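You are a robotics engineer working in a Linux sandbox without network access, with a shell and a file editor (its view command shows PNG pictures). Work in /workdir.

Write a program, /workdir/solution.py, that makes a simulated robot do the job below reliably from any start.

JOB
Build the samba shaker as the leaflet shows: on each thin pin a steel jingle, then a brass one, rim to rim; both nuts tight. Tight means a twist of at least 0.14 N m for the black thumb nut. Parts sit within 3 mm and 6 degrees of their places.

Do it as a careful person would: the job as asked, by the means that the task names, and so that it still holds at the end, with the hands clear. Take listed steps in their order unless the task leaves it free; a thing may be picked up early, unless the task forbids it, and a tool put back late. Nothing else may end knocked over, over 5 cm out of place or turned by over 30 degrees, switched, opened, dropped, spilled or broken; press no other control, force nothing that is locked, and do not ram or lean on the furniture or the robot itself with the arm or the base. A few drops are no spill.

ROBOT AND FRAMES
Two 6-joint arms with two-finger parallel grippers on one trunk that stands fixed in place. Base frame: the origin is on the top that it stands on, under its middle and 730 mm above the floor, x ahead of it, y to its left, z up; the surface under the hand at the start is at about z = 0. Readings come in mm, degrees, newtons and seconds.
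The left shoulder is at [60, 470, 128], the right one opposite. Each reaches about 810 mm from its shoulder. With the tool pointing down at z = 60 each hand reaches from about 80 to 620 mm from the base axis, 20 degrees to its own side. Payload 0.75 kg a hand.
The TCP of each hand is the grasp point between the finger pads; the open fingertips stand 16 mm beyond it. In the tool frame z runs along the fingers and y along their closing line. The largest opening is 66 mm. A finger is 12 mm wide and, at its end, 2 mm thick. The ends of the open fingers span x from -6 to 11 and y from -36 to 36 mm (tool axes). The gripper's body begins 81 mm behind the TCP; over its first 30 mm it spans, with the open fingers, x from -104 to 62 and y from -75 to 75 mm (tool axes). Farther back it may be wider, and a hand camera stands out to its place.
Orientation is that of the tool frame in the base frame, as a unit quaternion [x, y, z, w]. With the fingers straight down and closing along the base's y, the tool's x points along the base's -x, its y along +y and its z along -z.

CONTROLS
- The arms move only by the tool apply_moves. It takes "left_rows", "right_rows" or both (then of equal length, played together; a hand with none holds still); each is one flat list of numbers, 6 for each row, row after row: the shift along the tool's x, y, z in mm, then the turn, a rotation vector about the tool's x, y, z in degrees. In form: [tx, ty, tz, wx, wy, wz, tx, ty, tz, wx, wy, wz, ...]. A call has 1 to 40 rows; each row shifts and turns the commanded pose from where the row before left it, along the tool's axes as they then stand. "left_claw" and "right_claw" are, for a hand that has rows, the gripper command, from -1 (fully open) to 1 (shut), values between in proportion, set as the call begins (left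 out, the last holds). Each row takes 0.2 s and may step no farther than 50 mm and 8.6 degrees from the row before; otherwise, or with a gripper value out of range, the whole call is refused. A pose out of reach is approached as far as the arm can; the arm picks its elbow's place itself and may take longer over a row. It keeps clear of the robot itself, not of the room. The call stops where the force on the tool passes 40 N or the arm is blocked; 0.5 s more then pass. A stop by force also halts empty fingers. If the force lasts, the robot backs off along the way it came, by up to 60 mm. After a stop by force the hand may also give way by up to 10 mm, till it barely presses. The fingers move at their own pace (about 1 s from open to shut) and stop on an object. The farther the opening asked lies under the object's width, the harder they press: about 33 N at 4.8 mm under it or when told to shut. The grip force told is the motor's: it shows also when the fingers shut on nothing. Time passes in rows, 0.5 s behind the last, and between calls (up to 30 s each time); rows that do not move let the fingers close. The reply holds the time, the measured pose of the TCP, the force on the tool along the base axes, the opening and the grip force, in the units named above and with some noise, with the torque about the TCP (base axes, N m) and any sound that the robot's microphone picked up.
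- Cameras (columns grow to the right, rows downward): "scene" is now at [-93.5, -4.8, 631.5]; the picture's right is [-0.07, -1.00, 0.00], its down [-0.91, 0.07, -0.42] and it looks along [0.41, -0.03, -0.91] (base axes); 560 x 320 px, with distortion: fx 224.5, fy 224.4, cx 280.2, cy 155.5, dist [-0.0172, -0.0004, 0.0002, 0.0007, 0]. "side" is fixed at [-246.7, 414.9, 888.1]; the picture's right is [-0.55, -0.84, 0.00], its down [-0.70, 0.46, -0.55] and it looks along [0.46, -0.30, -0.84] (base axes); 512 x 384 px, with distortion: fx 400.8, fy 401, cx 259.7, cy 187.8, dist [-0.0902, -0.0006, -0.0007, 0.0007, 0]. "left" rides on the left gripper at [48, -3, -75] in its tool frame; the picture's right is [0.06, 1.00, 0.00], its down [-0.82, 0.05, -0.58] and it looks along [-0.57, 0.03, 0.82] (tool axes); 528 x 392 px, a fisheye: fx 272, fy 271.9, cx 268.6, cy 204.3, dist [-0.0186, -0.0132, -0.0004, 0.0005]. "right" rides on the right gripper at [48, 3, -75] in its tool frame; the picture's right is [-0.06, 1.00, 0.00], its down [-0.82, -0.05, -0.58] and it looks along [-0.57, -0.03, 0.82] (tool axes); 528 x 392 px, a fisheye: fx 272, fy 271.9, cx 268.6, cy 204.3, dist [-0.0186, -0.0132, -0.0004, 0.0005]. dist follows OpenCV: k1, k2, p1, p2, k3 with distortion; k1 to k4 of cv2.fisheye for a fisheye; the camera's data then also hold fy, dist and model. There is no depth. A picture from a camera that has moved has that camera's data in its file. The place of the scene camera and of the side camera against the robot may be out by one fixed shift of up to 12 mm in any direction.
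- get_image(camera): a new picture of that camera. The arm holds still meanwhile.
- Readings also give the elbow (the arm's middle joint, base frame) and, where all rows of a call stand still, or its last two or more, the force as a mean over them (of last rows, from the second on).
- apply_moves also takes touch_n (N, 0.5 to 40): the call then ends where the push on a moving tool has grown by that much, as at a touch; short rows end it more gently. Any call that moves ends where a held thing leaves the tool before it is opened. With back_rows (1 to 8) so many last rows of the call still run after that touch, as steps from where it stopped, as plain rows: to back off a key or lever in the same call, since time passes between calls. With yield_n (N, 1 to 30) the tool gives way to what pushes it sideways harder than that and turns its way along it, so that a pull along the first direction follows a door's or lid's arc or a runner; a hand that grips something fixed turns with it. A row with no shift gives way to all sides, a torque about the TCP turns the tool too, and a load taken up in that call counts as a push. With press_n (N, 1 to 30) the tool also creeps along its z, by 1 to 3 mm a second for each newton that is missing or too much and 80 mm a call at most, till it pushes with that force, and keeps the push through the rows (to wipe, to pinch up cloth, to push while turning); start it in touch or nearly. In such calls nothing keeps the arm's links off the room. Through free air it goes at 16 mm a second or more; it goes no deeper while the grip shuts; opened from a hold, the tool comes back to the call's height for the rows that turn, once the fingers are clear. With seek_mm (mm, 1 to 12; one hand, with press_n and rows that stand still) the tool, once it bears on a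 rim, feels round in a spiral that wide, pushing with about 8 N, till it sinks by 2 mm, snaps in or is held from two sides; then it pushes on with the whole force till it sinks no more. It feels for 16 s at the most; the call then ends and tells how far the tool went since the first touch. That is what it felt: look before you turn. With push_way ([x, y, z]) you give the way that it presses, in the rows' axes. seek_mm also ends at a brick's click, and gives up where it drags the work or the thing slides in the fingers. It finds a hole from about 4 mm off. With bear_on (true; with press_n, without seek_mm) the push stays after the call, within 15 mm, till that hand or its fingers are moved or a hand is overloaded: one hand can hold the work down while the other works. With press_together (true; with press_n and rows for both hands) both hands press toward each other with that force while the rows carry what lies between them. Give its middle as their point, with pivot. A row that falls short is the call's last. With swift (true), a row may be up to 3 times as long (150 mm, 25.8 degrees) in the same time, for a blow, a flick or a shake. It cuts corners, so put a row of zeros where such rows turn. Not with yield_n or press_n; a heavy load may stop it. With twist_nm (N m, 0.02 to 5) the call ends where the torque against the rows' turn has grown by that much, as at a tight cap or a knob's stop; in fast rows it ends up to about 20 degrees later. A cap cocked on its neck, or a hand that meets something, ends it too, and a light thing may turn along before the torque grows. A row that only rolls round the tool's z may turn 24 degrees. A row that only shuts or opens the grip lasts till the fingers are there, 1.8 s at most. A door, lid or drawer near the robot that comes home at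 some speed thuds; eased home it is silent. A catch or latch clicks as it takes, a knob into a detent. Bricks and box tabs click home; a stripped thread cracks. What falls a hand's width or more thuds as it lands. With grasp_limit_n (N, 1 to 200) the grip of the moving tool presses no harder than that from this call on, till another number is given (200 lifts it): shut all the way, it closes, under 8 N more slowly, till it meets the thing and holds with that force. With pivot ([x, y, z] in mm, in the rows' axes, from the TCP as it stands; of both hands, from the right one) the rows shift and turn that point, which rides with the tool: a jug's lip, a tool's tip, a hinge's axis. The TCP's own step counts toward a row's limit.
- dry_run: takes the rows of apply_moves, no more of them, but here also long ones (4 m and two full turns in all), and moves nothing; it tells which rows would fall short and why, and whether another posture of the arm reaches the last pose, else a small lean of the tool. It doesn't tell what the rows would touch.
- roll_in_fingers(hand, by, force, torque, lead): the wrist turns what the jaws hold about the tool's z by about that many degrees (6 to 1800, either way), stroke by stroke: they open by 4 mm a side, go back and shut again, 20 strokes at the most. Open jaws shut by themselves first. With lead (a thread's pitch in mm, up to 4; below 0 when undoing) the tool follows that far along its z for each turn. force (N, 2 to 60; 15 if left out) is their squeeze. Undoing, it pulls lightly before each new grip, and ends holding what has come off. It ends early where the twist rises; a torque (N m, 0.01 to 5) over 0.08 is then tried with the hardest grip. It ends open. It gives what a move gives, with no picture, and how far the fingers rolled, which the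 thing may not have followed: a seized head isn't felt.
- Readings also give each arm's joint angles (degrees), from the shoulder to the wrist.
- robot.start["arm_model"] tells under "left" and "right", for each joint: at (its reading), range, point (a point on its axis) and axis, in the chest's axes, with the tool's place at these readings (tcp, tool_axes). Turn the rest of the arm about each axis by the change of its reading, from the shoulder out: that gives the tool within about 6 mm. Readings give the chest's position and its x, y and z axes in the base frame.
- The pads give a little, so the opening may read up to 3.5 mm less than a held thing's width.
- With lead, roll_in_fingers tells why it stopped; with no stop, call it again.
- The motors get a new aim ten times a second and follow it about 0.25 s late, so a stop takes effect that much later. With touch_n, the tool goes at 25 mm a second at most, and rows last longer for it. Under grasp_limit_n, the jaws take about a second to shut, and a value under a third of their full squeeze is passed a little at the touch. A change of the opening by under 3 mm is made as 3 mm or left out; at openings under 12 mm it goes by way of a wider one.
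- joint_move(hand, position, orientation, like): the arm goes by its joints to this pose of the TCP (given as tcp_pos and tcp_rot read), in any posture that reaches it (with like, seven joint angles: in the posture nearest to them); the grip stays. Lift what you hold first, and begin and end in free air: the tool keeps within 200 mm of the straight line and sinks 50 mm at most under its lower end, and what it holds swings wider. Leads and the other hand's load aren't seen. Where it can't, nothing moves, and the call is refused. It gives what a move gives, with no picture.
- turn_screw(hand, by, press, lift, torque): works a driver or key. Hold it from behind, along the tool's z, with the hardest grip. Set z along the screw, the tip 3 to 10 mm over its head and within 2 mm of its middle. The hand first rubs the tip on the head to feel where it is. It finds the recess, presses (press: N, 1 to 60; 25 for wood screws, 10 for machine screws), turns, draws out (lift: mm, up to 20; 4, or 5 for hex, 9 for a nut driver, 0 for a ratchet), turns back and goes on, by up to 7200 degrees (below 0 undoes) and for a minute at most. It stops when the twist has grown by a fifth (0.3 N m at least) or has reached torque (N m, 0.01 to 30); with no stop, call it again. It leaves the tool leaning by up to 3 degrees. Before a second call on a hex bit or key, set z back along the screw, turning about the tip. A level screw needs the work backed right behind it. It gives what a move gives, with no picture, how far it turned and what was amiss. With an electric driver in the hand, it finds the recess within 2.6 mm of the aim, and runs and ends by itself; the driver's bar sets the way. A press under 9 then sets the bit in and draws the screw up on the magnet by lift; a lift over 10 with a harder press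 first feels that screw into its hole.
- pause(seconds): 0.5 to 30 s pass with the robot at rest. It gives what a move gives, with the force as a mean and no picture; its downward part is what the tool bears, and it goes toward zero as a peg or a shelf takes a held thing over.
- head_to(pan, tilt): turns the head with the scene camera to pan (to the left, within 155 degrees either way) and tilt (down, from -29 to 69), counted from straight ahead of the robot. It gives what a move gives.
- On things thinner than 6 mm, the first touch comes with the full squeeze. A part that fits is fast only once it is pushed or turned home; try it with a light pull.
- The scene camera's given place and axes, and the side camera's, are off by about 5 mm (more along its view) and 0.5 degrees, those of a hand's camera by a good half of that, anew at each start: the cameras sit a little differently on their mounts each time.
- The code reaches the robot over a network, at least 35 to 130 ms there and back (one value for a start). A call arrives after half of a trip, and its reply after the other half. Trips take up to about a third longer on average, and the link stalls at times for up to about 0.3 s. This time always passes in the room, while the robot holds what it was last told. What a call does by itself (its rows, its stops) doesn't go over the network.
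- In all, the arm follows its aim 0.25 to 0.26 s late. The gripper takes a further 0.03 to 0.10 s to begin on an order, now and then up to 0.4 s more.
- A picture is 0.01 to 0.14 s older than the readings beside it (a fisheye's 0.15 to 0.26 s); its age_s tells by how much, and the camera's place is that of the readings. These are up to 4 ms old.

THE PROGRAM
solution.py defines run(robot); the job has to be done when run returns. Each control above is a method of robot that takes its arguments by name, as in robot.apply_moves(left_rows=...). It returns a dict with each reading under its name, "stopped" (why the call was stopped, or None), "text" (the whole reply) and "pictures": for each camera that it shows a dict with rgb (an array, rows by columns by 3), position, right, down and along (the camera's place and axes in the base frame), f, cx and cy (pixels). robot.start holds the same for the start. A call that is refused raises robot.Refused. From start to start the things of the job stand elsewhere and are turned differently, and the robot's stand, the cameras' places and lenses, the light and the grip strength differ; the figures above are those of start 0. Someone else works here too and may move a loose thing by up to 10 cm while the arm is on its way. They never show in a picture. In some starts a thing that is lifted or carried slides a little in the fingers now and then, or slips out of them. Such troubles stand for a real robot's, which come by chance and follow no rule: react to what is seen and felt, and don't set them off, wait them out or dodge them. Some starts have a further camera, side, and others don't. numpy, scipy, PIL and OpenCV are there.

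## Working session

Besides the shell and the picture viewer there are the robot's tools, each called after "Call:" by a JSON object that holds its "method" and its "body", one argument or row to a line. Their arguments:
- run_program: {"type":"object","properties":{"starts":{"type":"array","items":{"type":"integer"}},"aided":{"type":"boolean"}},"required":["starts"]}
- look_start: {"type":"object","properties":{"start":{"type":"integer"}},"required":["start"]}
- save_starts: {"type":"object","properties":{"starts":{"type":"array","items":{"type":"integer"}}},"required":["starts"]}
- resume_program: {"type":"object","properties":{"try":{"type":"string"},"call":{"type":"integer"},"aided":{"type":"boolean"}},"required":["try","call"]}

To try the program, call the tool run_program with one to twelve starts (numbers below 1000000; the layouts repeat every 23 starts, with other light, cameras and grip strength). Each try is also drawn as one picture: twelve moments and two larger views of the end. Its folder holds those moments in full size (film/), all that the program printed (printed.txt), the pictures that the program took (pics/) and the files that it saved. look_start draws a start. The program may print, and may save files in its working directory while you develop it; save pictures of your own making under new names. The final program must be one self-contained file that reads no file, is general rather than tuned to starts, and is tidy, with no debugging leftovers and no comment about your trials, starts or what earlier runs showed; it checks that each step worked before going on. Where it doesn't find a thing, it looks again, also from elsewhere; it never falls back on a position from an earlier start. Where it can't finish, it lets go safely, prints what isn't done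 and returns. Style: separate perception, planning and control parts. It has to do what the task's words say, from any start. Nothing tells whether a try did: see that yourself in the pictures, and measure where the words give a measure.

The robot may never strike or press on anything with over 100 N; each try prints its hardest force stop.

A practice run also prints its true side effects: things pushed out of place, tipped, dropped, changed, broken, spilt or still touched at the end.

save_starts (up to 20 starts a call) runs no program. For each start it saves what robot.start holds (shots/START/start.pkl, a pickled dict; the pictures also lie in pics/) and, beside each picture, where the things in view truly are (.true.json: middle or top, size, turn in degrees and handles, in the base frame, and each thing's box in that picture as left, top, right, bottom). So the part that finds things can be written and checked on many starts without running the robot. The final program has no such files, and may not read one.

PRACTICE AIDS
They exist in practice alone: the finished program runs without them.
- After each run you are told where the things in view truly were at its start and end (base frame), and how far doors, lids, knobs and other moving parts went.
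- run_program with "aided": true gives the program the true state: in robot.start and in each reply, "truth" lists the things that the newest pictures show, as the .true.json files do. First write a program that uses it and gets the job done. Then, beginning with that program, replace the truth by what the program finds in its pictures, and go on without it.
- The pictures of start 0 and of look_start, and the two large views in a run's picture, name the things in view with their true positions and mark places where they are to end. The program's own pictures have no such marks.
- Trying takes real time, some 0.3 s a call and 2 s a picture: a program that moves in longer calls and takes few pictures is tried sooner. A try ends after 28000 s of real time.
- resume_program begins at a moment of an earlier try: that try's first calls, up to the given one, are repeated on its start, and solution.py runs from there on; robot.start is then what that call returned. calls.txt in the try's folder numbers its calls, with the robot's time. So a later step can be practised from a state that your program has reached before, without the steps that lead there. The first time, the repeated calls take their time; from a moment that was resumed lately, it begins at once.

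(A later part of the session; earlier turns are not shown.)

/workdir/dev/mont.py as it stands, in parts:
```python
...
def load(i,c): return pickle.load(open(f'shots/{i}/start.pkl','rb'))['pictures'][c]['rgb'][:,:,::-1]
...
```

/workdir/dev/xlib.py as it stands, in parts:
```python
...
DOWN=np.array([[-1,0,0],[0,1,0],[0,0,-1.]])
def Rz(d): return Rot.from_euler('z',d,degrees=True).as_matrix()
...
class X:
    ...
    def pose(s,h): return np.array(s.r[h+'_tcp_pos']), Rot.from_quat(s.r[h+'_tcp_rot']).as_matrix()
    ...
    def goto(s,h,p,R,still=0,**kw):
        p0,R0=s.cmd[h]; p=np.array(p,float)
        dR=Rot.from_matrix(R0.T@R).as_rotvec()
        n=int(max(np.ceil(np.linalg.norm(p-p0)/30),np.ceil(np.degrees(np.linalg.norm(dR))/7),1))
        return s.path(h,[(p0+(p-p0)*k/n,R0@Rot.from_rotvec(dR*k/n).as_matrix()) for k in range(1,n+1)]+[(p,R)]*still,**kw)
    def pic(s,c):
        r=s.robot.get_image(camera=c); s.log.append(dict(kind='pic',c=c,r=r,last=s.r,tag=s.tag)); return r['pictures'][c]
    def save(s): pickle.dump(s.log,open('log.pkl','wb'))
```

```bash
cd /workdir; cat dev/P.py dev/xlib.py dev/kin.py dev/m.py; cat dev/fing2.py; cat solution.py | head -80
```

```text
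import sys,pickle,glob,json
LIGHT_GAMMA=2.2
for f in sorted(glob.glob('/workdir/src/[ab]_*.py')): exec(compile(open(f).read(),f,'exec'))
np.set_printoptions(precision=2,suppress=True,linewidth=200)
import numpy as np, pickle, time
from scipy.spatial.transform import Rotation as Rot
DOWN=np.array([[-1,0,0],[0,1,0],[0,0,-1.]])
def Rz(d): return Rot.from_euler('z',d,degrees=True).as_matrix()
def Ry(d): return Rot.from_euler('y',d,degrees=True).as_matrix()
def Rx(d): return Rot.from_euler('x',d,degrees=True).as_matrix()
class X:
    def __init__(s,robot):
        s.robot=robot; s.r=robot.start; s.log=[]; s.cmd={h:s.pose(h) for h in ('left','right')}; s.tag=''
        s.log.append(dict(kind='start',r=robot.start))
    def pose(s,h): return np.array(s.r[h+'_tcp_pos']), Rot.from_quat(s.r[h+'_tcp_rot']).as_matrix()
    def path(s,h,poses,**kw):
        p0,R0=s.cmd[h]; rows=[]
        for p,R in poses:
            rows+=list(R0.T@(np.array(p)-p0))+list(np.degrees(Rot.from_matrix(R0.T@R).as_rotvec())); p0,R0=np.array(p,float),R
        s.r=s.robot.apply_moves(**{h+'_rows':[float(v) for v in rows]},**kw); s.cmd[h]=(p0,R0)
        s.log.append(dict(kind='move',h=h,cmd=s.cmd[h],r=s.r,tag=s.tag,kw=kw))
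        if s.r['stopped']: print('stopped',s.r['stopped'])
        return s.r
    def goto(s,h,p,R,still=0,**kw):
        p0,R0=s.cmd[h]; p=np.array(p,float)
        dR=Rot.from_matrix(R0.T@R).as_rotvec()
        n=int(max(np.ceil(np.linalg.norm(p-p0)/30),np.ceil(np.degrees(np.linalg.norm(dR))/7),1))
        return s.path(h,[(p0+(p-p0)*k/n,R0@Rot.from_rotvec(dR*k/n).as_matrix()) for k in range(1,n+1)]+[(p,R)]*still,**kw)
    def pic(s,c):
        r=s.robot.get_image(camera=c); s.log.append(dict(kind='pic',c=c,r=r,last=s.r,tag=s.tag)); return r['pictures'][c]
    def save(s): pickle.dump(s.log,open('log.pkl','wb'))
import numpy as np
from scipy.spatial.transform import Rotation as Rot
J=[0,1,3,4,5,6]
class Chain:
    def __init__(s,start,h):
        m=start['arm_model'][h]; c=np.array(start['chest position']); c=np.array([0,0,128.])
        s.q0=np.radians(np.array(m['at'])[J]); s.pt=np.array(m['point'])[J]+c; s.ax=np.array(m['axis'])[J]; s.ax/=np.linalg.norm(s.ax,axis=1)[:,None]
        s.p0=np.array(m['tcp'])+c; u,_,v=np.linalg.svd(np.array(m['tool_axes']).T); s.R0=u@v
    def fk(s,q):
        R=np.eye(3); t=np.zeros(3); A=[];P=[]
        for a,p,d in zip(s.ax,s.pt,q-s.q0):
            A.append(R@a); P.append(R@p+t)
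            r=Rot.from_rotvec(a*d).as_matrix(); t=t+R@(p-r@p); R=R@r
        p=R@s.p0+t; A=np.array(A);P=np.array(P)
        return p,R@s.R0,np.vstack([np.cross(A,p-P).T,A.T])
    def ik(s,p,R,q):
        q=q.copy()
        for _ in range(30):
            p1,R1,Jm=s.fk(q); e=np.r_[p-p1,Rot.from_matrix(R@R1.T).as_rotvec()]
            q+=np.linalg.solve(Jm,e)
            if abs(e).max()<1e-7: break
        return q
#!/usr/bin/env python3
"""montage: m.py out scale cols files..."""
import sys, cv2, numpy as np, os
out,scale,cols=sys.argv[1],float(sys.argv[2]),int(sys.argv[3])
ims=[]
for f in sys.argv[4:]:
    crop=None; rot=False
    if f.endswith('@'): rot=True; f=f[:-1]
    if ':' in f: f,c=f.split(':'); crop=[int(v) for v in c.split(',')]
    im=cv2.imread(f)
    if crop: im=im[crop[1]:crop[3],crop[0]:crop[2]]
    if rot: im=im[::-1,::-1]
    im=cv2.resize(im,None,fx=scale,fy=scale,interpolation=cv2.INTER_CUBIC)
    cv2.putText(im,os.path.basename(f)[:-4],(4,14),0,0.5,(255,0,255),1)
    ims.append(im)
h=max(i.shape[0] for i in ims); w=max(i.shape[1] for i in ims)
rows=(len(ims)+cols-1)//cols
M=np.zeros((rows*h,cols*w,3),np.uint8)
for k,i in enumerate(ims): M[k//cols*h:k//cols*h+i.shape[0],k%cols*w:k%cols*w+i.shape[1]]=i
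cv2.imwrite('view/'+out+'.png',M)
exec(open('dev/P.py').read())
from scipy.optimize import least_squares
# data: edge pixels of the finger outline near the tip
items=[]
for i in range(23):
    s=pickle.load(open(f'shots/{i}/start.pkl','rb'))
    for h in('left','right'): items.append((s['pictures'][h],s,h,(i,h)))
L=pickle.load(open('runs/004_start0/log.pkl','rb'))
for e in [e for e in L if e['kind']=='pic'][-4:]:
    if e['last']['left_grip_width']>5: items.append((e['r']['pictures']['left'],e['last'],'left',(0,'left')))
D=[]
for d,r,h,key in items:
    p=Picture(d); tool=pose(r[h+'_tcp_pos'],Rotation.from_quat(r[h+'_tcp_rot']).as_matrix()); p.camera=inverse(tool)@p.told; D.append((p,r[h+'_grip_width'],key))
keys=sorted({d[2] for d in D})
def shape(v,w,sg):
    xa,xb,z,y0,t0,xd,t1,xc,y1=v
    V=np.array([(xa,y0,z),(xb,y0,z),(xb,y0+t0,z),(xc,y1,-20),(xd,y1,-20),(xd,y1+t1,-20)]); V[:,1]=(V[:,1]+w/2)*sg
    return Shape(V,'black')
v=np.array([1,9.4,16,0,2,16,18,-9,0.]); off={k:np.zeros(3) for k in keys}
for it,reach in enumerate((20,20,14,10,6,4,4,3,3,3)):
    rows=[];rhs=[]
    for p,w,key in D:
        for sg in(-1,1):
            T=pose(off[key]); S=shape(v,w,sg); P,N=S.silhouette(T,p.camera,0.008); k=(P[:,2]-off[key][2])>-6; P,N=P[k],N[k]
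            px,ac,Jm=edge_terms(p,P,N,T); d,ok=find_edges(p,'black',px,ac,reach)
            # shape derivative: barycentric weights of the two nearest ends
            V=S.vertices+off[key]; best=np.full(len(P),1e9); W=np.zeros((len(P),6))
            for a,b in itertools.combinations(range(6),2):
                t=np.clip((P-V[a])@(V[b]-V[a])/((V[b]-V[a])@(V[b]-V[a])),0,1); e=np.linalg.norm(V[a]+t[:,None]*(V[b]-V[a])-P,axis=1); m=e<best; best[m]=e[m]; W[m]=0; W[m,a]=1-t[m]; W[m,b]=t[m]
            Jv=np.stack([np.einsum('ni,ni->n',Jm[:,:3],W@(shape(v+np.eye(9)[j],w,sg).vertices-S.vertices)) for j in range(9)],1)
            R=np.zeros((len(P),9+3*len(keys))); R[:,:9]=Jv*(it>2); j=9+3*keys.index(key); R[:,j:j+3]=Jm[:,:3]; rows.append(R[ok]); rhs.append(d[ok])
    A=np.vstack(rows); d=np.concatenate(rhs); x=np.zeros(A.shape[1]); pr=np.r_[1/np.array([3,3,.3,2,2,5,5,5,2.])**2,np.full(3*len(keys),1/2.5**2)]
    cur=np.r_[0,0,v[2]-16,np.zeros(6),np.concatenate([off[k] for k in keys])]
    for _ in range(5):
        w=1/(1+((d-A@x)/(reach/6))**2)*2; x=np.linalg.solve(A.T@(A*w[:,None])+np.diag(pr),A.T@(w*d)-pr*cur)
    v+=x[:9]
    for j,k in enumerate(keys): off[k]=off[k]+x[9+3*j:12+3*j]
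    O=np.array(list(off.values())); print(v,np.median(abs(d)).round(2),len(d),O.mean(0),O.std(0))
print({k:off[k] for k in keys if k[0] in(1,10)})
import numpy as np, pickle, time
from scipy.spatial.transform import Rotation as Rot
DOWN=np.array([[-1,0,0],[0,1,0],[0,0,-1.]])
def Rz(d): return Rot.from_euler('z',d,degrees=True).as_matrix()
def Ry(d): return Rot.from_euler('y',d,degrees=True).as_matrix()
def Rx(d): return Rot.from_euler('x',d,degrees=True).as_matrix()
class X:
    def __init__(s,robot):
        s.robot=robot; s.r=robot.start; s.log=[]; s.cmd={h:s.pose(h) for h in ('left','right')}; s.tag=''
        s.log.append(dict(kind='start',r=robot.start))
    def pose(s,h): return np.array(s.r[h+'_tcp_pos']), Rot.from_quat(s.r[h+'_tcp_rot']).as_matrix()
    def path(s,h,poses,**kw):
        p0,R0=s.cmd[h]; rows=[]
        for p,R in poses:
            rows+=list(R0.T@(np.array(p)-p0))+list(np.degrees(Rot.from_matrix(R0.T@R).as_rotvec())); p0,R0=np.array(p,float),R
        s.r=s.robot.apply_moves(**{h+'_rows':[float(v) for v in rows]},**kw); s.cmd[h]=(p0,R0)
        s.log.append(dict(kind='move',h=h,cmd=s.cmd[h],r=s.r,tag=s.tag,kw=kw))
        if s.r['stopped']: print('stopped',s.r['stopped'])
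        return s.r
    def goto(s,h,p,R,still=0,**kw):
        p0,R0=s.cmd[h]; p=np.array(p,float)
        dR=Rot.from_matrix(R0.T@R).as_rotvec()
        n=int(max(np.ceil(np.linalg.norm(p-p0)/30),np.ceil(np.degrees(np.linalg.norm(dR))/7),1))
        return s.path(h,[(p0+(p-p0)*k/n,R0@Rot.from_rotvec(dR*k/n).as_matrix()) for k in range(1,n+1)]+[(p,R)]*still,**kw)
    def pic(s,c):
        r=s.robot.get_image(camera=c); s.log.append(dict(kind='pic',c=c,r=r,last=s.r,tag=s.tag)); return r['pictures'][c]
    def save(s): pickle.dump(s.log,open('log.pkl','wb'))
import numpy as np
from scipy.spatial.transform import Rotation as Rot
J=[0,1,3,4,5,6]
class Chain:
    def __init__(s,start,h):
        m=start['arm_model'][h]; c=np.array(start['chest position']); c=np.array([0,0,128.])
        s.q0=np.radians(np.array(m['at'])[J]); s.pt=np.array(m['point'])[J]+c; s.ax=np.array(m['axis'])[J]; s.ax/=np.linalg.norm(s.ax,axis=1)[:,None]
        s.p0=np.array(m['tcp'])+c; u,_,v=np.linalg.svd(np.array(m['tool_axes']).T); s.R0=u@v
    def fk(s,q):
        R=np.eye(3); t=np.zeros(3); A=[];P=[]
        for a,p,d in zip(s.ax,s.pt,q-s.q0):
            A.append(R@a); P.append(R@p+t)
            r=Rot.from_rotvec(a*d).as_matrix(); t=t+R@(p-r@p); R=R@r
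        p=R@s.p0+t; A=np.array(A);P=np.array(P)
        return p,R@s.R0,np.vstack([np.cross(A,p-P).T,A.T])
    def ik(s,p,R,q):
        q=q.copy()
        for _ in range(30):
            p1,R1,Jm=s.fk(q); e=np.r_[p-p1,Rot.from_matrix(R@R1.T).as_rotvec()]
            q+=np.linalg.solve(Jm,e)
            if abs(e).max()<1e-7: break
        return q
def run(robot):
    np.set_printoptions(precision=2,suppress=True,linewidth=200)
    x=X(robot); h='right'; C=Chain(robot.start,h)
    def qm():
        return C.ik(*x.pose(h),np.radians(np.array(x.r[h+'_joint angles'])[J]))
    R=Rz(70)@DOWN; p=np.array([170,20,110.])
    x.goto(h,p+[0,-60,40],R); x.goto(h,p,R,still=2)
    for j in range(6):
        q0=C.ik(*x.cmd[h],qm()); x.tag='j%d'%j; w=(.7,1.3,1.3,1.3,.7,1.3)[j]
        for v in list(np.arange(w-.1,w+.75,.04))+list(np.arange(w+.7,-w-.5,-.12))+[0]:
            q=q0.copy(); q[j]+=np.radians(v); pp,RR,_=C.fk(q); x.path(h,[(pp,RR)])
    x.tag='touch'
    p=np.array([150,-230,40.]); x.goto(h,[150,-230,120],R); x.goto(h,p,R,still=2)
    for z in np.arange(36,-14,-4):
        x.goto(h,[150,-230,z],R); print(z,x.r['right_tcp_pos'],x.r['right_contact_force'],x.r['right_moment']); 
        if z in(36,20,8,-12): x.pic(h)
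    x.goto(h,p,R,still=2); print('up',x.r['right_tcp_pos'])
    r=x.goto(h,[150,-230,-20],R,touch_n=4); print(r['text'][:900])
    for k in range(3):
        r=robot.apply_moves(right_rows=[0,0,-10,0,0,0]); print(r['right_tcp_pos'],r['right_contact_force'])
    for k in range(3):
        t=r['t']; r=robot.joint_move(hand=h,position=[150,-230,60+k],orientation=list(Rot.from_matrix(R).as_quat())); print(r['t']-t,r['right_tcp_pos'],r['right_contact_force'],r['stopped'])
    x.save()
```

```bash
cd /workdir; cat dev/summ.py; python3 dev/summ.py | head -80; cat shots/0/pics/000_scene.true.json 2>/dev/null | head -c 3000; ls shots/0 shots/0/pics; cat dev/kfit.py
```

```text
import pickle, json, numpy as np
for i in range(23):
    s=pickle.load(open(f'shots/{i}/start.pkl','rb'))
    T={}
    seen=set()
    things=[]
    for c in s['pictures']:
        for t in json.load(open(f'shots/{i}/pics/000_{c}.true.json'))['things']:
            k=(t['name'],tuple(t['centre']))
            if k not in seen:
                seen.add(k); things.append(t)
    print('==',i,list(s['pictures']),'L',s['left_tcp_pos'],'R',s['right_tcp_pos'],'head',s['head pan, tilt'],'chest',s['chest position'], 'shoulder', s['arm_model']['left']['point'][1], 'scene', s['pictures']['scene']['position'])
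    by={}
    for t in things: by.setdefault(t['name'],[]).append(t)
    for n,l in by.items():
        print('  ',n,l[0]['size'],[ (tuple(int(v) for v in t['centre']),int(t['yaw']),t['tilt']) if 'jingle' not in n else tuple(int(v) for v in t['centre']) for t in l])
== 0 ['scene', 'right', 'left', 'side'] L [374.4, 377.9, 272.9] R [350.1, -26.2, 208.4] head [-4.1, 65.4] chest [-0.2, -0.1, 128.2] shoulder [60.0, 470.0, 0.0] scene [-93.5  -4.8 631.5]
   green shaker frame [470.0, 36.0, 63.0] [((161, 28, 32), -89, 0)]
   steel jingle [46.0, 46.0, 7.0] [(250, 341, 28), (328, 352, 28), (262, 264, 28), (339, 275, 28)]
   brass jingle [46.0, 46.0, 7.0] [(232, -213, 23), (310, -211, 23), (234, -291, 23), (312, -289, 23)]
   red spacer [16.0, 16.0, 30.0] [((97, 279, 15), -53, 0), ((340, 80, 15), 118, 0), ((294, -365, 15), 46, 0)]
   yellow top rail [310.0, 36.0, 10.0] [((286, 45, 5), -86, 0)]
   black thumb nut [22.0, 22.0, 19.0] [((163, -361, 10), -109, 0), ((70, 40, 10), -79, 0)]
   shaker leaflet [420.0, 193.0, 265.0] [((495, -55, 133), -92, 0)]
== 1 ['scene', 'right', 'left', 'side'] L [346.8, 60.4, 210.1] R [350.5, -227.1, 239.0] head [-23.3, 56.5] chest [0.0, -0.2, 127.9] shoulder [60.0, 470.0, 0.0] scene [-87.4 -31.3 642.7]
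   green shaker frame [470.0, 36.0, 63.0] [((309, -30, 32), -90, 0)]
   steel jingle [46.0, 46.0, 7.0] [(413, 197, 28), (491, 205, 28), (421, 120, 28), (499, 128, 28)]
   brass jingle [46.0, 46.0, 7.0] [(375, -342, 23), (453, -343, 23), (374, -420, 23), (452, -421, 23)]
   red spacer [16.0, 16.0, 30.0] [((124, 122, 15), 178, 0), ((224, -107, 15), -128, 0), ((222, -506, 15), -86, 0)]
   yellow top rail [310.0, 36.0, 10.0] [((444, -102, 5), -67, 0)]
   black thumb nut [22.0, 22.0, 19.0] [((358, -559, 10), -104, 0), ((297, -354, 10), -16, 0)]
   jingle peg board [136.0, 136.0, 31.0] [(456, 162, 16)]
== 2 ['scene', 'right', 'left', 'side'] L [319.6, 151.2, 235.8] R [326.8, -130.1, 210.5] head [-11.5, 66.4] chest [-0.1, 0.2, 128.1] shoulder [60.0, 470.0, 0.0] scene [-96.1 -13.  630.3]
   green shaker frame [470.0, 36.0, 63.0] [((215, -50, 32), -90, 0)]
   steel jingle [46.0, 46.0, 7.0] [(304, 275, 28), (381, 264, 28), (292, 198, 28), (370, 187, 28)]
   brass jingle [46.0, 46.0, 7.0] [(294, -301, 23), (371, -291, 23), (303, -379, 23), (381, -369, 23)]
   red spacer [16.0, 16.0, 30.0] [((108, 335, 15), 36, 0), ((109, -78, 15), 13, 0), ((168, -124, 15), -23, 0)]
   yellow top rail [310.0, 36.0, 10.0] [((352, -46, 5), -75, 0)]
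   black thumb nut [22.0, 22.0, 19.0] [((222, -466, 10), -110, 0), ((120, -38, 10), -8, 0)]
   jingle peg board [136.0, 136.0, 31.0] [(337, 231, 16)]
== 3 ['scene', 'right', 'left', 'side'] L [302.8, 183.3, 288.3] R [273.4, -87.9, 210.2] head [-5.4, 59.4] chest [-0.1, 0.2, 128.0] shoulder [60.0, 470.0, 0.0] scene [-85.1  -7.1 638.9]
   green shaker frame [470.0, 36.0, 63.0] [((265, 0, 32), -90, 0)]
   steel jingle [46.0, 46.0, 7.0] [(354, 312, 28), (431, 299, 28), (342, 235, 28), (419, 222, 28)]
   brass jingle [46.0, 46.0, 7.0] [(328, -175, 23), (406, -173, 23), (331, -253, 23), (409, -250, 23)]
   red spacer [16.0, 16.0, 30.0] [((386, 115, 15), -44, 0), ((250, 322, 15), -93, 0), ((560, -232, 15), 54, 0)]
   yellow top rail [310.0, 36.0, 10.0] [((131, -57, 5), 99, 0)]
   black thumb nut [22.0, 22.0, 19.0] [((186, -297, 10), 80, 0), ((423, -331, 10), -39, 0)]
   jingle peg board [136.0, 136.0, 31.0] [(369, -213, 16)]
== 4 ['scene', 'right', 'left', 'side'] L [324.7, 138.7, 210.9] R [370.4, -190.2, 211.5] head [-10.8, 64.5] chest [-0.0, -0.1, 128.0] shoulder [60.0, 470.0, 0.0] scene [-93.2 -12.7 632.4]
   green shaker frame [470.0, 36.0, 63.0] [((293, -42, 32), 93, 0)]
   steel jingle [46.0, 46.0, 7.0] [(401, 258, 28), (478, 245, 28), (388, 181, 28), (465, 168, 28)]
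   brass jingle [46.0, 46.0, 7.0] [(424, -317, 23), (500, -301, 23), (440, -394, 23), (516, -377, 23)]
   red spacer [16.0, 16.0, 30.0] [((162, 197, 15), 122, 0), ((209, 94, 15), 107, 0), ((486, -182, 15), 71, 0)]
   yellow top rail [310.0, 36.0, 10.0] [((390, -43, 5), -79, 0)]
   black thumb nut [22.0, 22.0, 19.0] [((267, -365, 10), 34, 0), ((206, -481, 10), -88, 0)]
   jingle peg board [136.0, 136.0, 31.0] [(433, 213, 16)]
== 5 ['scene', 'right', 'left', 'side'] L [346.5, 66.4, 241.3] R [280.7, -215.5, 310.0] head [-8.9, 57.5] chest [0.0, -0.1, 128.1] shoulder [60.0, 470.0, 0.0] scene [-83.1 -12.  641.4]
   green shaker frame [470.0, 36.0, 63.0] [((313, -126, 32), -90, 0)]
   steel jingle [46.0, 46.0, 7.0] [(402, 194, 28), (480, 189, 28), (397, 116, 28), (475, 112, 28)]
   brass jingle [46.0, 46.0, 7.0] [(408, -317, 23), (486, -316, 23), (409, -395, 23), (487, -394, 23)]
   red spacer [16.0, 16.0, 30.0] [((222, 10, 15), -148, 0), ((562, 192, 15), -153, 0), ((271, -403, 15), -105, 0)]
   yellow top rail [310.0, 36.0, 10.0] [((422, -104, 5), -81, 0)]
   black thumb nut [22.0, 22.0, 19.0] [((111, -282, 10), 56, 0), ((135, -334, 10), 107, 0)]
   jingle peg board [136.0, 136.0, 31.0] [(439, 153, 16)]
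== 6 ['scene', 'right', 'left', 'side'] L [347.1, 59.6, 209.2] R [329.7, -257.3, 255.7] head [-18.4, 66.7] chest [0.1, 0.0, 128.0] shoulder [60.0, 470.0, 0.0] scene [-98.6 -20.5 630. ]
   green shaker frame [470.0, 36.0, 63.0] [((265, -157, 32), -91, 0)]
   steel jingle [46.0, 46.0, 7.0] [(300, 204, 28), (378, 205, 28), (300, 126, 28), (378, 127, 28)]
   brass jingle [46.0, 46.0, 7.0] [(340, -322, 23), (418, -322, 23), (341, -400, 23), (419, -400, 23)]
   red spacer [16.0, 16.0, 30.0] [((367, -109, 15), -74, 0), ((123, -127, 15), -77, 0), ((92, -175, 15), -139, 0)]
   yellow top rail [310.0, 36.0, 10.0] [((168, 55, 5), 90, 0)]
   black thumb nut [22.0, 22.0, 19.0] [((209, -179, 10), 107, 0), ((151, -184, 10), 30, 0)]
   jingle peg board [136.0, 136.0, 31.0] [(339, 165, 16)]
== 7 ['scene', 'right', 'left', 'side'] L [279.0, 75.6, 269.6] R [261.3, -121.0, 210.5] head [-5.8, 66.8] chest [-0.1, 0.1, 128.1] shoulder [60.0, 470.0, 0.0] scene [-95.8  -6.5 629.8]
   green shaker frame [470.0, 36.0, 63.0] [((252, -81, 32), -89, 0)]
   steel jingle [46.0, 46.0, 7.0] [(352, 225, 28), (428, 205, 28), (332, 150, 28), (408, 130, 28)]
   brass jingle [46.0, 46.0, 7.0] [(336, -326, 23), (414, -326, 23), (336, -404, 23), (414, -404, 23)]
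   red spacer [16.0, 16.0, 30.0] [((139, 233, 15), -134, 0), ((118, -103, 15), -111, 0), ((269, -383, 15), 158, 0)]
   yellow top rail [310.0, 36.0, 10.0] [((357, -102, 5), 92, 0)]
   black thumb nut [22.0, 22.0, 19.0] [((200, -443, 10), -11, 0), ((52, -209, 10), -146, 0)]
   jingle peg board [136.0, 136.0, 31.0] [(380, 177, 16)]
== 8 ['scene', 'right', 'left', 'side'] L [346.7, 63.3, 209.4] R [275.7, -222.5, 307.5] head [-2.2, 63.3] chest [0.1, -0.0, 128.2] shoulder [60.0, 470.0, 0.0] scene [-90.3  -2.7 634. ]
   green shaker frame [470.0, 36.0, 63.0] [((240, -123, 32), -86, 0)]
   steel jingle [46.0, 46.0, 7.0] [(346, 163, 28), (422, 180, 28), (363, 86, 28), (439, 103, 28)]
   brass jingle [46.0, 46.0, 7.0] [(337, -325, 23), (415, -328, 23), (334, -403, 23), (412, -406, 23)]
   red spacer [16.0, 16.0, 30.0] [((210, 227, 15), -166, 0), ((587, 141, 15), -88, 0), ((287, -472, 15), 10, 0)]
   yellow top rail [310.0, 36.0, 10.0] [((60, -203, 5), -87, 0)]
   black thumb nut [22.0, 22.0, 19.0] [((351, -533, 10), 157, 0), ((357, -471, 10), 120, 0)]
   jingle peg board [136.0, 136.0, 31.0] [(393, 133, 16)]
== 9 ['scene', 'right', 'left', 'side'] L [338.1, 100.0, 209.6] R [343.4, -237.3, 234.5] head [-0.3, 52.1] chest [-0.2, 0.0, 128.0] shoulder [60.0, 470.0, 0.0] scene [-7.540e+01 -6.000e-01  6.491e+02]
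   green shaker frame [470.0, 36.0, 63.0] [((265, -100, 32), -90, 0)]
   steel jingle [46.0, 46.0, 7.0] [(345, 240, 28), (423, 229, 28), (335, 163, 28), (412, 152, 28)]
   brass jingle [46.0, 46.0, 7.0] [(395, -347, 23), (466, -380, 23), (362, -418, 23), (433, -451, 23)]
   red spacer [16.0, 16.0, 30.0] [((188, 232, 15), -15, 0), ((182, -86, 15), -123, 0), ((223, -253, 15), 16, 0)]
   yellow top rail [310.0, 36.0, 10.0] [((395, -119, 5), -94, 0)]
   black thumb nut [22.0, 22.0, 19.0] [((192, -326, 10), 46, 0), ((159, -232, 10), -21, 0)]
   jingle peg board [136.0, 136.0, 31.0] [(379, 196, 16)]
{"time_s": 0.0, "things": [{"name": "green shaker frame", "centre": [161.0, 28.0, 32.0], "size": [470.0, 36.0, 63.0], "yaw": -89.0, "tilt": 0, "foot_top_z": [0.0, 63.0], "box": [187, 150, 344, 176]}, {"name": "steel jingle", "centre": [250.0, 341.0, 28.0], "size": [46.0, 46.0, 7.0], "yaw": -82.0, "tilt": 0, "foot_top_z": [24.0, 31.0], "box": [155, 135, 170, 149]}, {"name": "steel jingle", "centre": [328.0, 352.0, 28.0], "size": [46.0, 46.0, 7.0], "yaw": -82.0, "tilt": 0, "foot_top_z": [24.0, 31.0], "box": [155, 115, 170, 128]}, {"name": "steel jingle", "centre": [262.0, 264.0, 28.0], "size": [46.0, 46.0, 7.0], "yaw": -82.0, "tilt": 0, "foot_top_z": [24.0, 31.0], "box": [180, 130, 196, 143]}, {"name": "steel jingle", "centre": [339.0, 275.0, 28.0], "size": [46.0, 46.0, 7.0], "yaw": -82.0, "tilt": 0, "foot_top_z": [24.0, 31.0], "box": [180, 110, 194, 123]}, {"name": "brass jingle", "centre": [232.0, -213.0, 23.0], "size": [46.0, 46.0, 7.0], "yaw": -89.0, "tilt": 0, "foot_top_z": [19.0, 26.0], "box": [334, 129, 349, 142]}, {"name": "brass jingle", "centre": [310.0, -211.0, 23.0], "size": [46.0, 46.0, 7.0], "yaw": -89.0, "tilt": 0, "foot_top_z": [19.0, 26.0], "box": [329, 109, 344, 121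]}, {"name": "brass jingle", "centre": [234.0, -291.0, 23.0], "size": [46.0, 46.0, 7.0], "yaw": -89.0, "tilt": 0, "foot_top_z": [19.0, 26.0], "box": [358, 126, 373, 140]}, {"name": "brass jingle", "centre": [312.0, -289.0, 23.0], "size": [46.0, 46.0, 7.0], "yaw": -89.0, "tilt": 0, "foot_top_z": [19.0, 26.0], "box": [352, 106, 367, 119]}, {"name": "red spacer", "centre": [97.0, 279.0, 15.0], "size": [16.0, 16.0, 30.0], "yaw": -53.0, "tilt": 0, "foot_top_z": [0.0, 30.0], "box": [174, 186, 185, 194]}, {"name": "red spacer", "centre": [340.0, 80.0, 15.0], "size": [16.0, 16.0, 30.0], "yaw": 118.0, "tilt": 0, "foot_top_z": [0.0, 30.0], "box": [245, 109, 251, 119]}, {"name": "red spacer", "centre": [294.0, -365.0, 15.0], "size": [16.0, 16.0, 30.0], "yaw": 46.0, "tilt": 0, "foot_top_z": [0.0, 30.0], "box": [378, 112, 387, 121]}, {"name": "yellow top rail", "centre": [286.0, 45.0, 5.0], "size": [310.0, 36.0, 10.0], "yaw": -86.0, "tilt": 0, "foot_top_z": [0.0, 10.0], "box": [211, 117, 307, 141]}, {"name": "black thumb nut", "centre": [163.0, -361.0, 10.0], "size": [22.0, 22.0, 19.0], "yaw": -109.0, "tilt": 0, "foot_top_z": [0.0, 19.0], "box": [389, 149, 397, 156]}, {"name": "black thumb nut", "centre": [70.0, 40.0, 10.0], "size": [22.0, 22.0, 19.0], "yaw": -79.0, "tilt": 0, "foot_top_z": [0.0, 19.0], "box": [259, 189, 268, 196]}, {"name": "shaker leaflet", "centre": [495.0, -55.0, 133.0], "size": [420.0, 193.0, 265.0], "yaw": -92.0, "tilt": 0, "foot_top_z": [0.0, 265.0], "box": [206, -8, 361, 102]}]}shots/0:
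pics
start.pkl

shots/0/pics:
000_left.json
000_left.png
000_left.true.json
000_right.json
000_right.png
000_right.true.json
000_scene.json
000_scene.png
000_scene.true.json
000_side.json
000_side.png
000_side.true.json
import sys,pickle; sys.path.insert(0,'dev')
from v0 import *
from kin import *
from scipy.optimize import least_squares
np.set_printoptions(precision=2,suppress=True,linewidth=200)
for run in sys.argv[1:]:
  g,names,cams,ents,res,info,start=pickle.load(open(run+'/ba.pkl','rb'))
  for h in('left','right'):
    C=Chain(start,h); D=[]
    for cam,e,r,A in zip(cams,ents,res,info):
        if e['c']!=h or r[1]>.25 or r[0]<100: continue
        d=e['r']['pictures'][h]; read=pose(d['position'],nearest_rotation(np.array([d['right'],d['down'],d['along']]).T))
        la=e['last']; tcp=pose(la[h+'_tcp_pos'],Rot.from_quat(la[h+'_tcp_rot']).as_matrix()); D.append([cam,read,tcp,np.radians(np.array(la[h+'_joint angles'])[J]),A])
    M=np.array([inverse(d[2])@d[1] for d in D]); mount=pose(M[:,:3,3].mean(0),nearest_rotation(M[:,:3,:3].mean(0)))
    print(run,h,len(D),'mount',mount[:3,3],'spread',M[:,:3,3].std(0))
    for d in D: t=d[1]@inverse(mount); d[3]=C.ik(t[:3,3],t[:3,:3],d[3])
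    def feats(q):
        p,R,Jm=C.fk(q); com=p-R[:,2]*110; Jc=Jm[:3]+np.cross(Jm[3:].T,com-p).T
        tau=-Jc[2]/500
        return tau
    def model(x,q,mode):
        dq=np.radians(x[:6]); tau=feats(q)
        if mode>=1: dq=dq+np.radians(np.r_[0,x[12:16],0])*tau
        if mode>=2: dq=dq+np.radians(x[16:22])*(q-C.q0)
        p,R,_=C.fk(q+dq); T=stepped(pose(p,R)@mount,np.r_[x[6:9],np.radians(x[9:12])])
        if mode>=3:
            b=pose([60,470 if h=='left' else -470,0]); T=b@pose(x[22:25],turn(np.radians([x[25],x[26],0])))@inverse(b)@T
        return T
    for mode in range(4):
        def f(x):
            r=[]
            for cam,read,tcp,q,A in D:
                cov=np.linalg.inv(A)*0.3**2+np.diag(np.r_[[.2]*3,[.0005]*3]**2); r+=list(np.linalg.cholesky(np.linalg.inv(cov)).T@step_between(cam,model(x,q,mode)))
            return np.r_[r,x/np.r_[[3]*6,[3]*3,[.4]*3,[2]*4,[1]*6,[3]*3,.5,.5]]
        s=least_squares(f,np.zeros(27),loss='soft_l1',f_scale=2); E=np.array([step_between(d[0],model(s.x,d[3],mode)) for d in D]); E[:,3:]*=57.3
        print(' mode',mode,'cost %.0f'%s.cost,'rms',E.std(0),'med',np.median(abs(E),0)); print('     ',s.x[:(12,16,22,27)[mode]])Traceback (most recent call last):
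  File "/workdir/dev/summ.py", line 16, in <module>
    print('  ',n,l[0]['size'],[ (tuple(int(v) for v in t['centre']),int(t['yaw']),t['tilt']) if 'jingle' not in n else tuple(int(v) for v in t['centre']) for t in l])
    ~~~~~^^^^^^^^^^^^^^^^^^^^^^^^^^^^^^^^^^^^^^^^^^^^^^^^^^^^^^^^^^^^^^^^^^^^^^^^^^^^^^^^^^^^^^^^^^^^^^^^^^^^^^^^^^^^^^^^^^^^^^^^^^^^^^^^^^^^^^^^^^^^^^^^^^^^^^^^^^^^^
BrokenPipeError: [Errno 32] Broken pipe
```

View /workdir/start0/pics/000_scene.png

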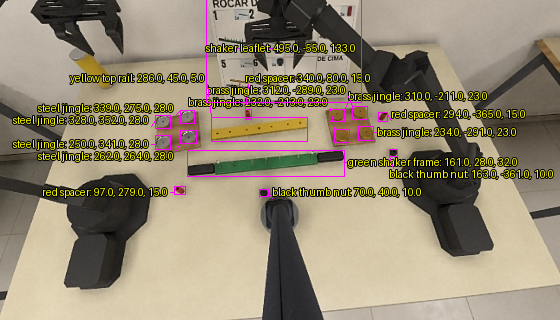

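```bash
cd /workdir; ls runs/003_start0/pics | head -50; ls runs/005_start1/pics | wc -l; python3 - <<'E'
import pickle
s=pickle.load(open('shots/0/start.pkl','rb'))
print(s.keys()); print(s['arm_model']); print(s['text'][:1500])
print({k:(v if k!='rgb' else None) for k,v in s['pictures']['left'].items()})
E
```

```text
000_left.json
000_left.png
000_right.json
000_right.png
000_scene.json
000_scene.png
000_side.json
000_side.png
007_scene.json
007_scene.png
009_right.json
009_right.png
011_right.json
011_right.png
014_right.json
014_right.png
016_right.json
016_right.png
018_right.json
018_right.png
020_right.json
020_right.png
024_right.json
024_right.png
026_right.json
026_right.png
029_right.json
029_right.png
031_right.json
031_right.png
035_right.json
035_right.png
037_left.json
037_left.png
039_left.json
039_left.png
042_left.json
042_left.png
044_left.json
044_left.png
116
dict_keys(['stopped', 'text', 't', 'left_tcp_pos', 'left_tcp_rot', 'left_contact_force', 'left_moment', 'left_grip_width', 'left_gripper_force', 'left_joint angles', 'left_elbow', 'right_tcp_pos', 'right_tcp_rot', 'right_contact_force', 'right_moment', 'right_grip_width', 'right_gripper_force', 'right_joint angles', 'right_elbow', 'chest position', 'chest axes', 'head pan, tilt', 'pictures', 'arm_model'])
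{'left': {'at': [16.35, -4.79, 0.0, 87.05, -0.04, 98.94, 16.16], 'range': [[-175.0, 175.0], [-104.0, 70.0], [0.0, 0.0], [2.0, 178.0], [-175.0, 175.0], [-105.0, 126.0], [-175.0, 175.0]], 'point': [[60.0, 470.0, -48.0], [60.0, 470.0, 0.0], [60.0, 470.0, 0.0], [92.9, 460.4, 304.0], [283.0, 404.6, 330.9], [378.1, 376.7, 344.4], [376.0, 377.4, 239.7]], 'axis': [[0.0, 0.0, -1.0], [0.2815, 0.9596, 0.0], [0.0, 0.0, 0.0], [0.2815, 0.9596, 0.0], [-0.9508, 0.2789, -0.1347], [0.2814, 0.9596, 0.0006], [0.0199, -0.0065, 0.9998]], 'slides': [False, False, False, False, False, False, False], 'tcp': [374.2, 378.0, 144.7], 'tool_axes': [[-0.9998, 0.0022, 0.0191], [0.0024, 1.0, 0.0064], [-0.0191, 0.0065, -0.9998]]}, 'right': {'at': [56.79, 46.51, 0.0, 20.56, 0.07, 114.27, 56.2], 'range': [[-175.0, 175.0], [-104.0, 70.0], [0.0, 0.0], [2.0, 178.0], [-175.0, 175.0], [-105.0, 126.0], [-175.0, 175.0]], 'point': [[60.0, -470.0, -48.0], [60.0, -470.0, 0.0], [60.0, -470.0, 0.0], [201.7, -253.6, 163.3], [302.5, -99.5, 241.2], [353.0, -22.4, 280.1], [351.5, -24.4, 175.4]], 'axis': [[0.0, 0.0, 1.0], [-0.8367, 0.5477, 0.0], [0.0, 0.0, 0.0], [-0.8367, 0.5477, 0.0], [0.5044, 0.7706, 0.3895], [-0.837, 0.5473, 0.0012], [-0.0139, -0.0191, -0.9997]], 'slides': [False, False, False, False, False, False, False], 'tcp': [350.3, -26.2, 80.4], 'tool_axes': [[-0.9999, -0.0099, 0.0133], [-0.0102, 0.9998, -0.019], [-0.0131, -0.0191, -0.9997]]}}
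t: 0.0
left_tcp_pos: [374.4, 377.9, 272.9]
left_tcp_rot: [0.001, 1.0, 0.003, -0.01]
left_contact_force: [0.4, -0.6, 0.1]
left_moment: [0.0, 0.0, 0.03]
left_grip_width: 65.9
left_gripper_force: 0.0
left_joint angles: [16.3, -4.8, 0.0, 87.1, 0.0, 98.9, 16.2]
left_elbow: [93.1, 460.0, 432.0]
right_tcp_pos: [350.1, -26.2, 208.4]
right_tcp_rot: [-0.005, 1.0, -0.01, -0.007]
right_contact_force: [1.5, 2.2, 0.5]
right_moment: [-0.05, 0.03, 0.03]
right_grip_width: 65.9
right_gripper_force: 0.0
right_joint angles: [56.8, 46.5, 0.0, 20.6, 0.1, 114.3, 56.2]
right_elbow: [202.0, -254.0, 291.0]
chest position: [-0.2, -0.1, 128.2]
chest axes: [[1.0, 0.0, 0.0], [0.0, 1.0, 0.0], [0.0, 0.0, 1.0]]
head pan, tilt: [-4.1, 65.4]
{'position': array([327.9, 375.8, 348.5]), 'right': array([-0.0584,  0.9982,  0.0074]), 'down': array([0.8283, 0.0444, 0.5587]), 'along': array([ 0.5574,  0.0388, -0.8294]), 'f': 272.0, 'cx': 268.6, 'cy': 204.3, 'fy': 271.9, 'dist': array([-0.0186, -0.0132, -0.0004,  0.0005]), 'model': 'fisheye', 'age_s': 0.191, 'rgb': None}
```

```bash
cd /workdir; P=runs/003_start0/pics; python3 dev/m.py m1 1 3 $P/011_right.png $P/018_right.png $P/020_right.png $P/026_right.png $P/035_right.png $P/039_left.png
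```

```text
(no output)
```

View /workdir/view/m1.png

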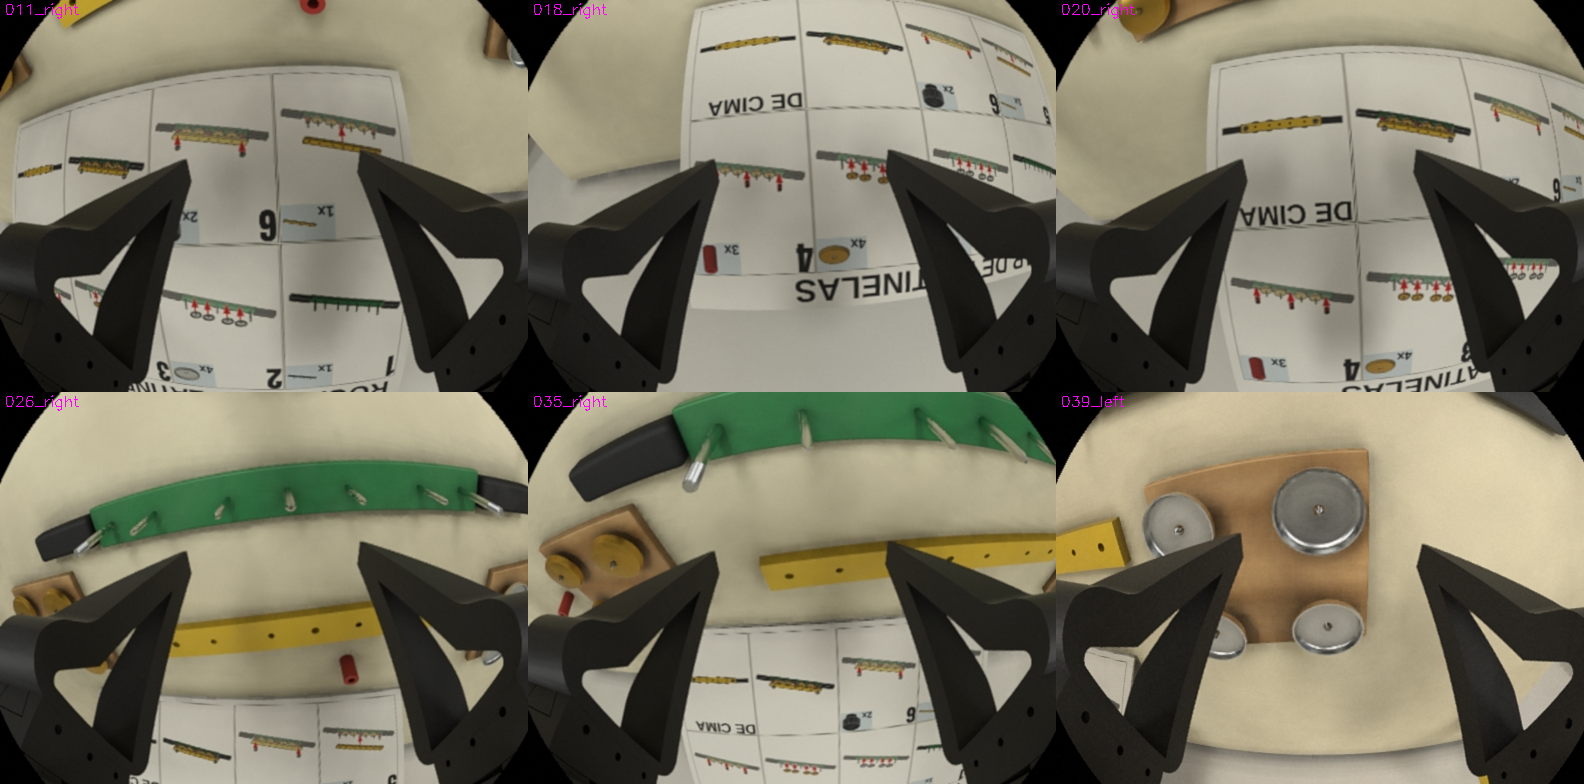

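```bash
cd /workdir; ls runs/005_start1/pics | grep -E "scene|side" ; python3 - <<'E'
import pickle,numpy as np
L=pickle.load(open('runs/005_start1/log.pkl','rb'))
for i,e in enumerate(L[:12]):
    r=e['r']; print(i,e['kind'],e.get('h',e.get('c')),r.get('left_tcp_pos'),r.get('right_tcp_pos'),r.get('left_joint angles'),r.get('head pan, tilt'))
import json,glob
for i in range(23):
    seen={}
    for f in glob.glob(f'shots/{i}/pics/*.true.json'):
        for t in json.load(open(f))['things']: seen[(t['name'],tuple(t['centre']))]=t
    out=[(t['name'][:14],[int(v) for v in t['centre']],[int(v) for v in t['size']],t['yaw']) for t in seen.values() if not any(k in t['name'] for k in('jingle','spacer','nut','rail','frame'))]
    if out: print(i,out)
E
```

```text
000_scene.json
000_scene.png
000_side.json
000_side.png
004_scene.json
004_scene.png
005_side.json
005_side.png
0 start None [346.8, 60.4, 210.1] [350.5, -227.1, 239.0] [55.0, 32.3, 0.0, 46.2, 0.1, 102.9, 54.5] [-23.3, 56.5]
1 move left [249.3, 449.8, 218.8] [350.6, -227.0, 239.1] [5.3, -32.6, 0.0, 121.5, 0.8, 90.6, 5.5] [-23.3, 56.5]
2 move right [248.8, 449.6, 218.4] [251.1, -448.2, 220.6] [5.3, -32.7, 0.0, 121.6, 0.8, 90.6, 5.4] [-23.3, 56.5]
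3 pic scene None None None None
4 pic side None None None None
5 move left [297.6, 207.8, 110.5] [250.4, -448.2, 219.4] [47.7, 3.0, 0.0, 109.3, 0.3, 67.4, 0.4] [-23.3, 56.5]
6 move left [301.4, 204.3, 108.3] [250.3, -448.3, 219.3] [47.7, 0.6, 0.0, 113.1, 0.0, 60.2, 0.5] [-23.3, 56.5]
7 pic left None None None None
8 move left [298.5, 206.6, 110.7] [250.3, -448.3, 219.2] [47.7, 3.1, 0.0, 109.2, 0.3, 67.1, 0.1] [-23.3, 56.5]
9 move left [202.6, 105.4, 146.5] [250.2, -448.3, 219.1] [68.8, 7.8, 0.0, 95.9, -0.4, 76.2, 0.4] [-23.3, 56.5]
10 move left [203.3, 104.7, 146.8] [250.1, -448.4, 218.9] [68.8, 7.9, 0.0, 95.6, -0.5, 76.3, 14.3] [-23.3, 56.5]
11 pic left None None None None
0 [('shaker leaflet', [495, -55, 133], [420, 193, 265], -92.0)]
20 [('shaker leaflet', [552, 31, 133], [420, 193, 265], -92.0)]
```

```bash
cd /workdir; python3 dev/m.py m1 1.4 2 runs/005_start1/pics/004_scene.png runs/005_start10/pics/004_scene.png
```

```text
(no output)
```

View /workdir/view/m1.png

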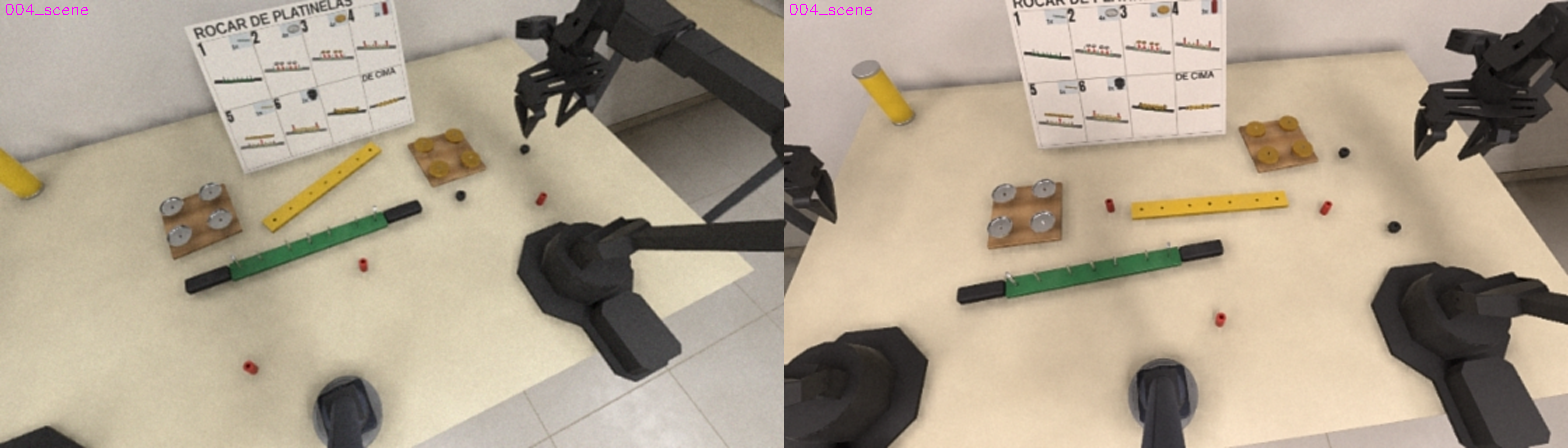

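```bash
cd /workdir; cat dev/xlib.py > solution.py; cat >> solution.py <<'E'
def run(robot):
    x=X(robot)
    for h,s in(('left',1),('right',-1)):
        p,R=x.pose(h); x.goto(h,[p[0]-30,p[1],280],R)
    for h,s in(('left',1),('right',-1)):
        x.goto(h,[245,s*600,270],Rz(35*s)@DOWN)
    x.r=robot.head_to(pan=0,tilt=62); print(list(x.r['pictures']))
    x.pic('scene'); x.pic('left'); x.pic('right'); x.save()
E
```

```text
(no output)
```

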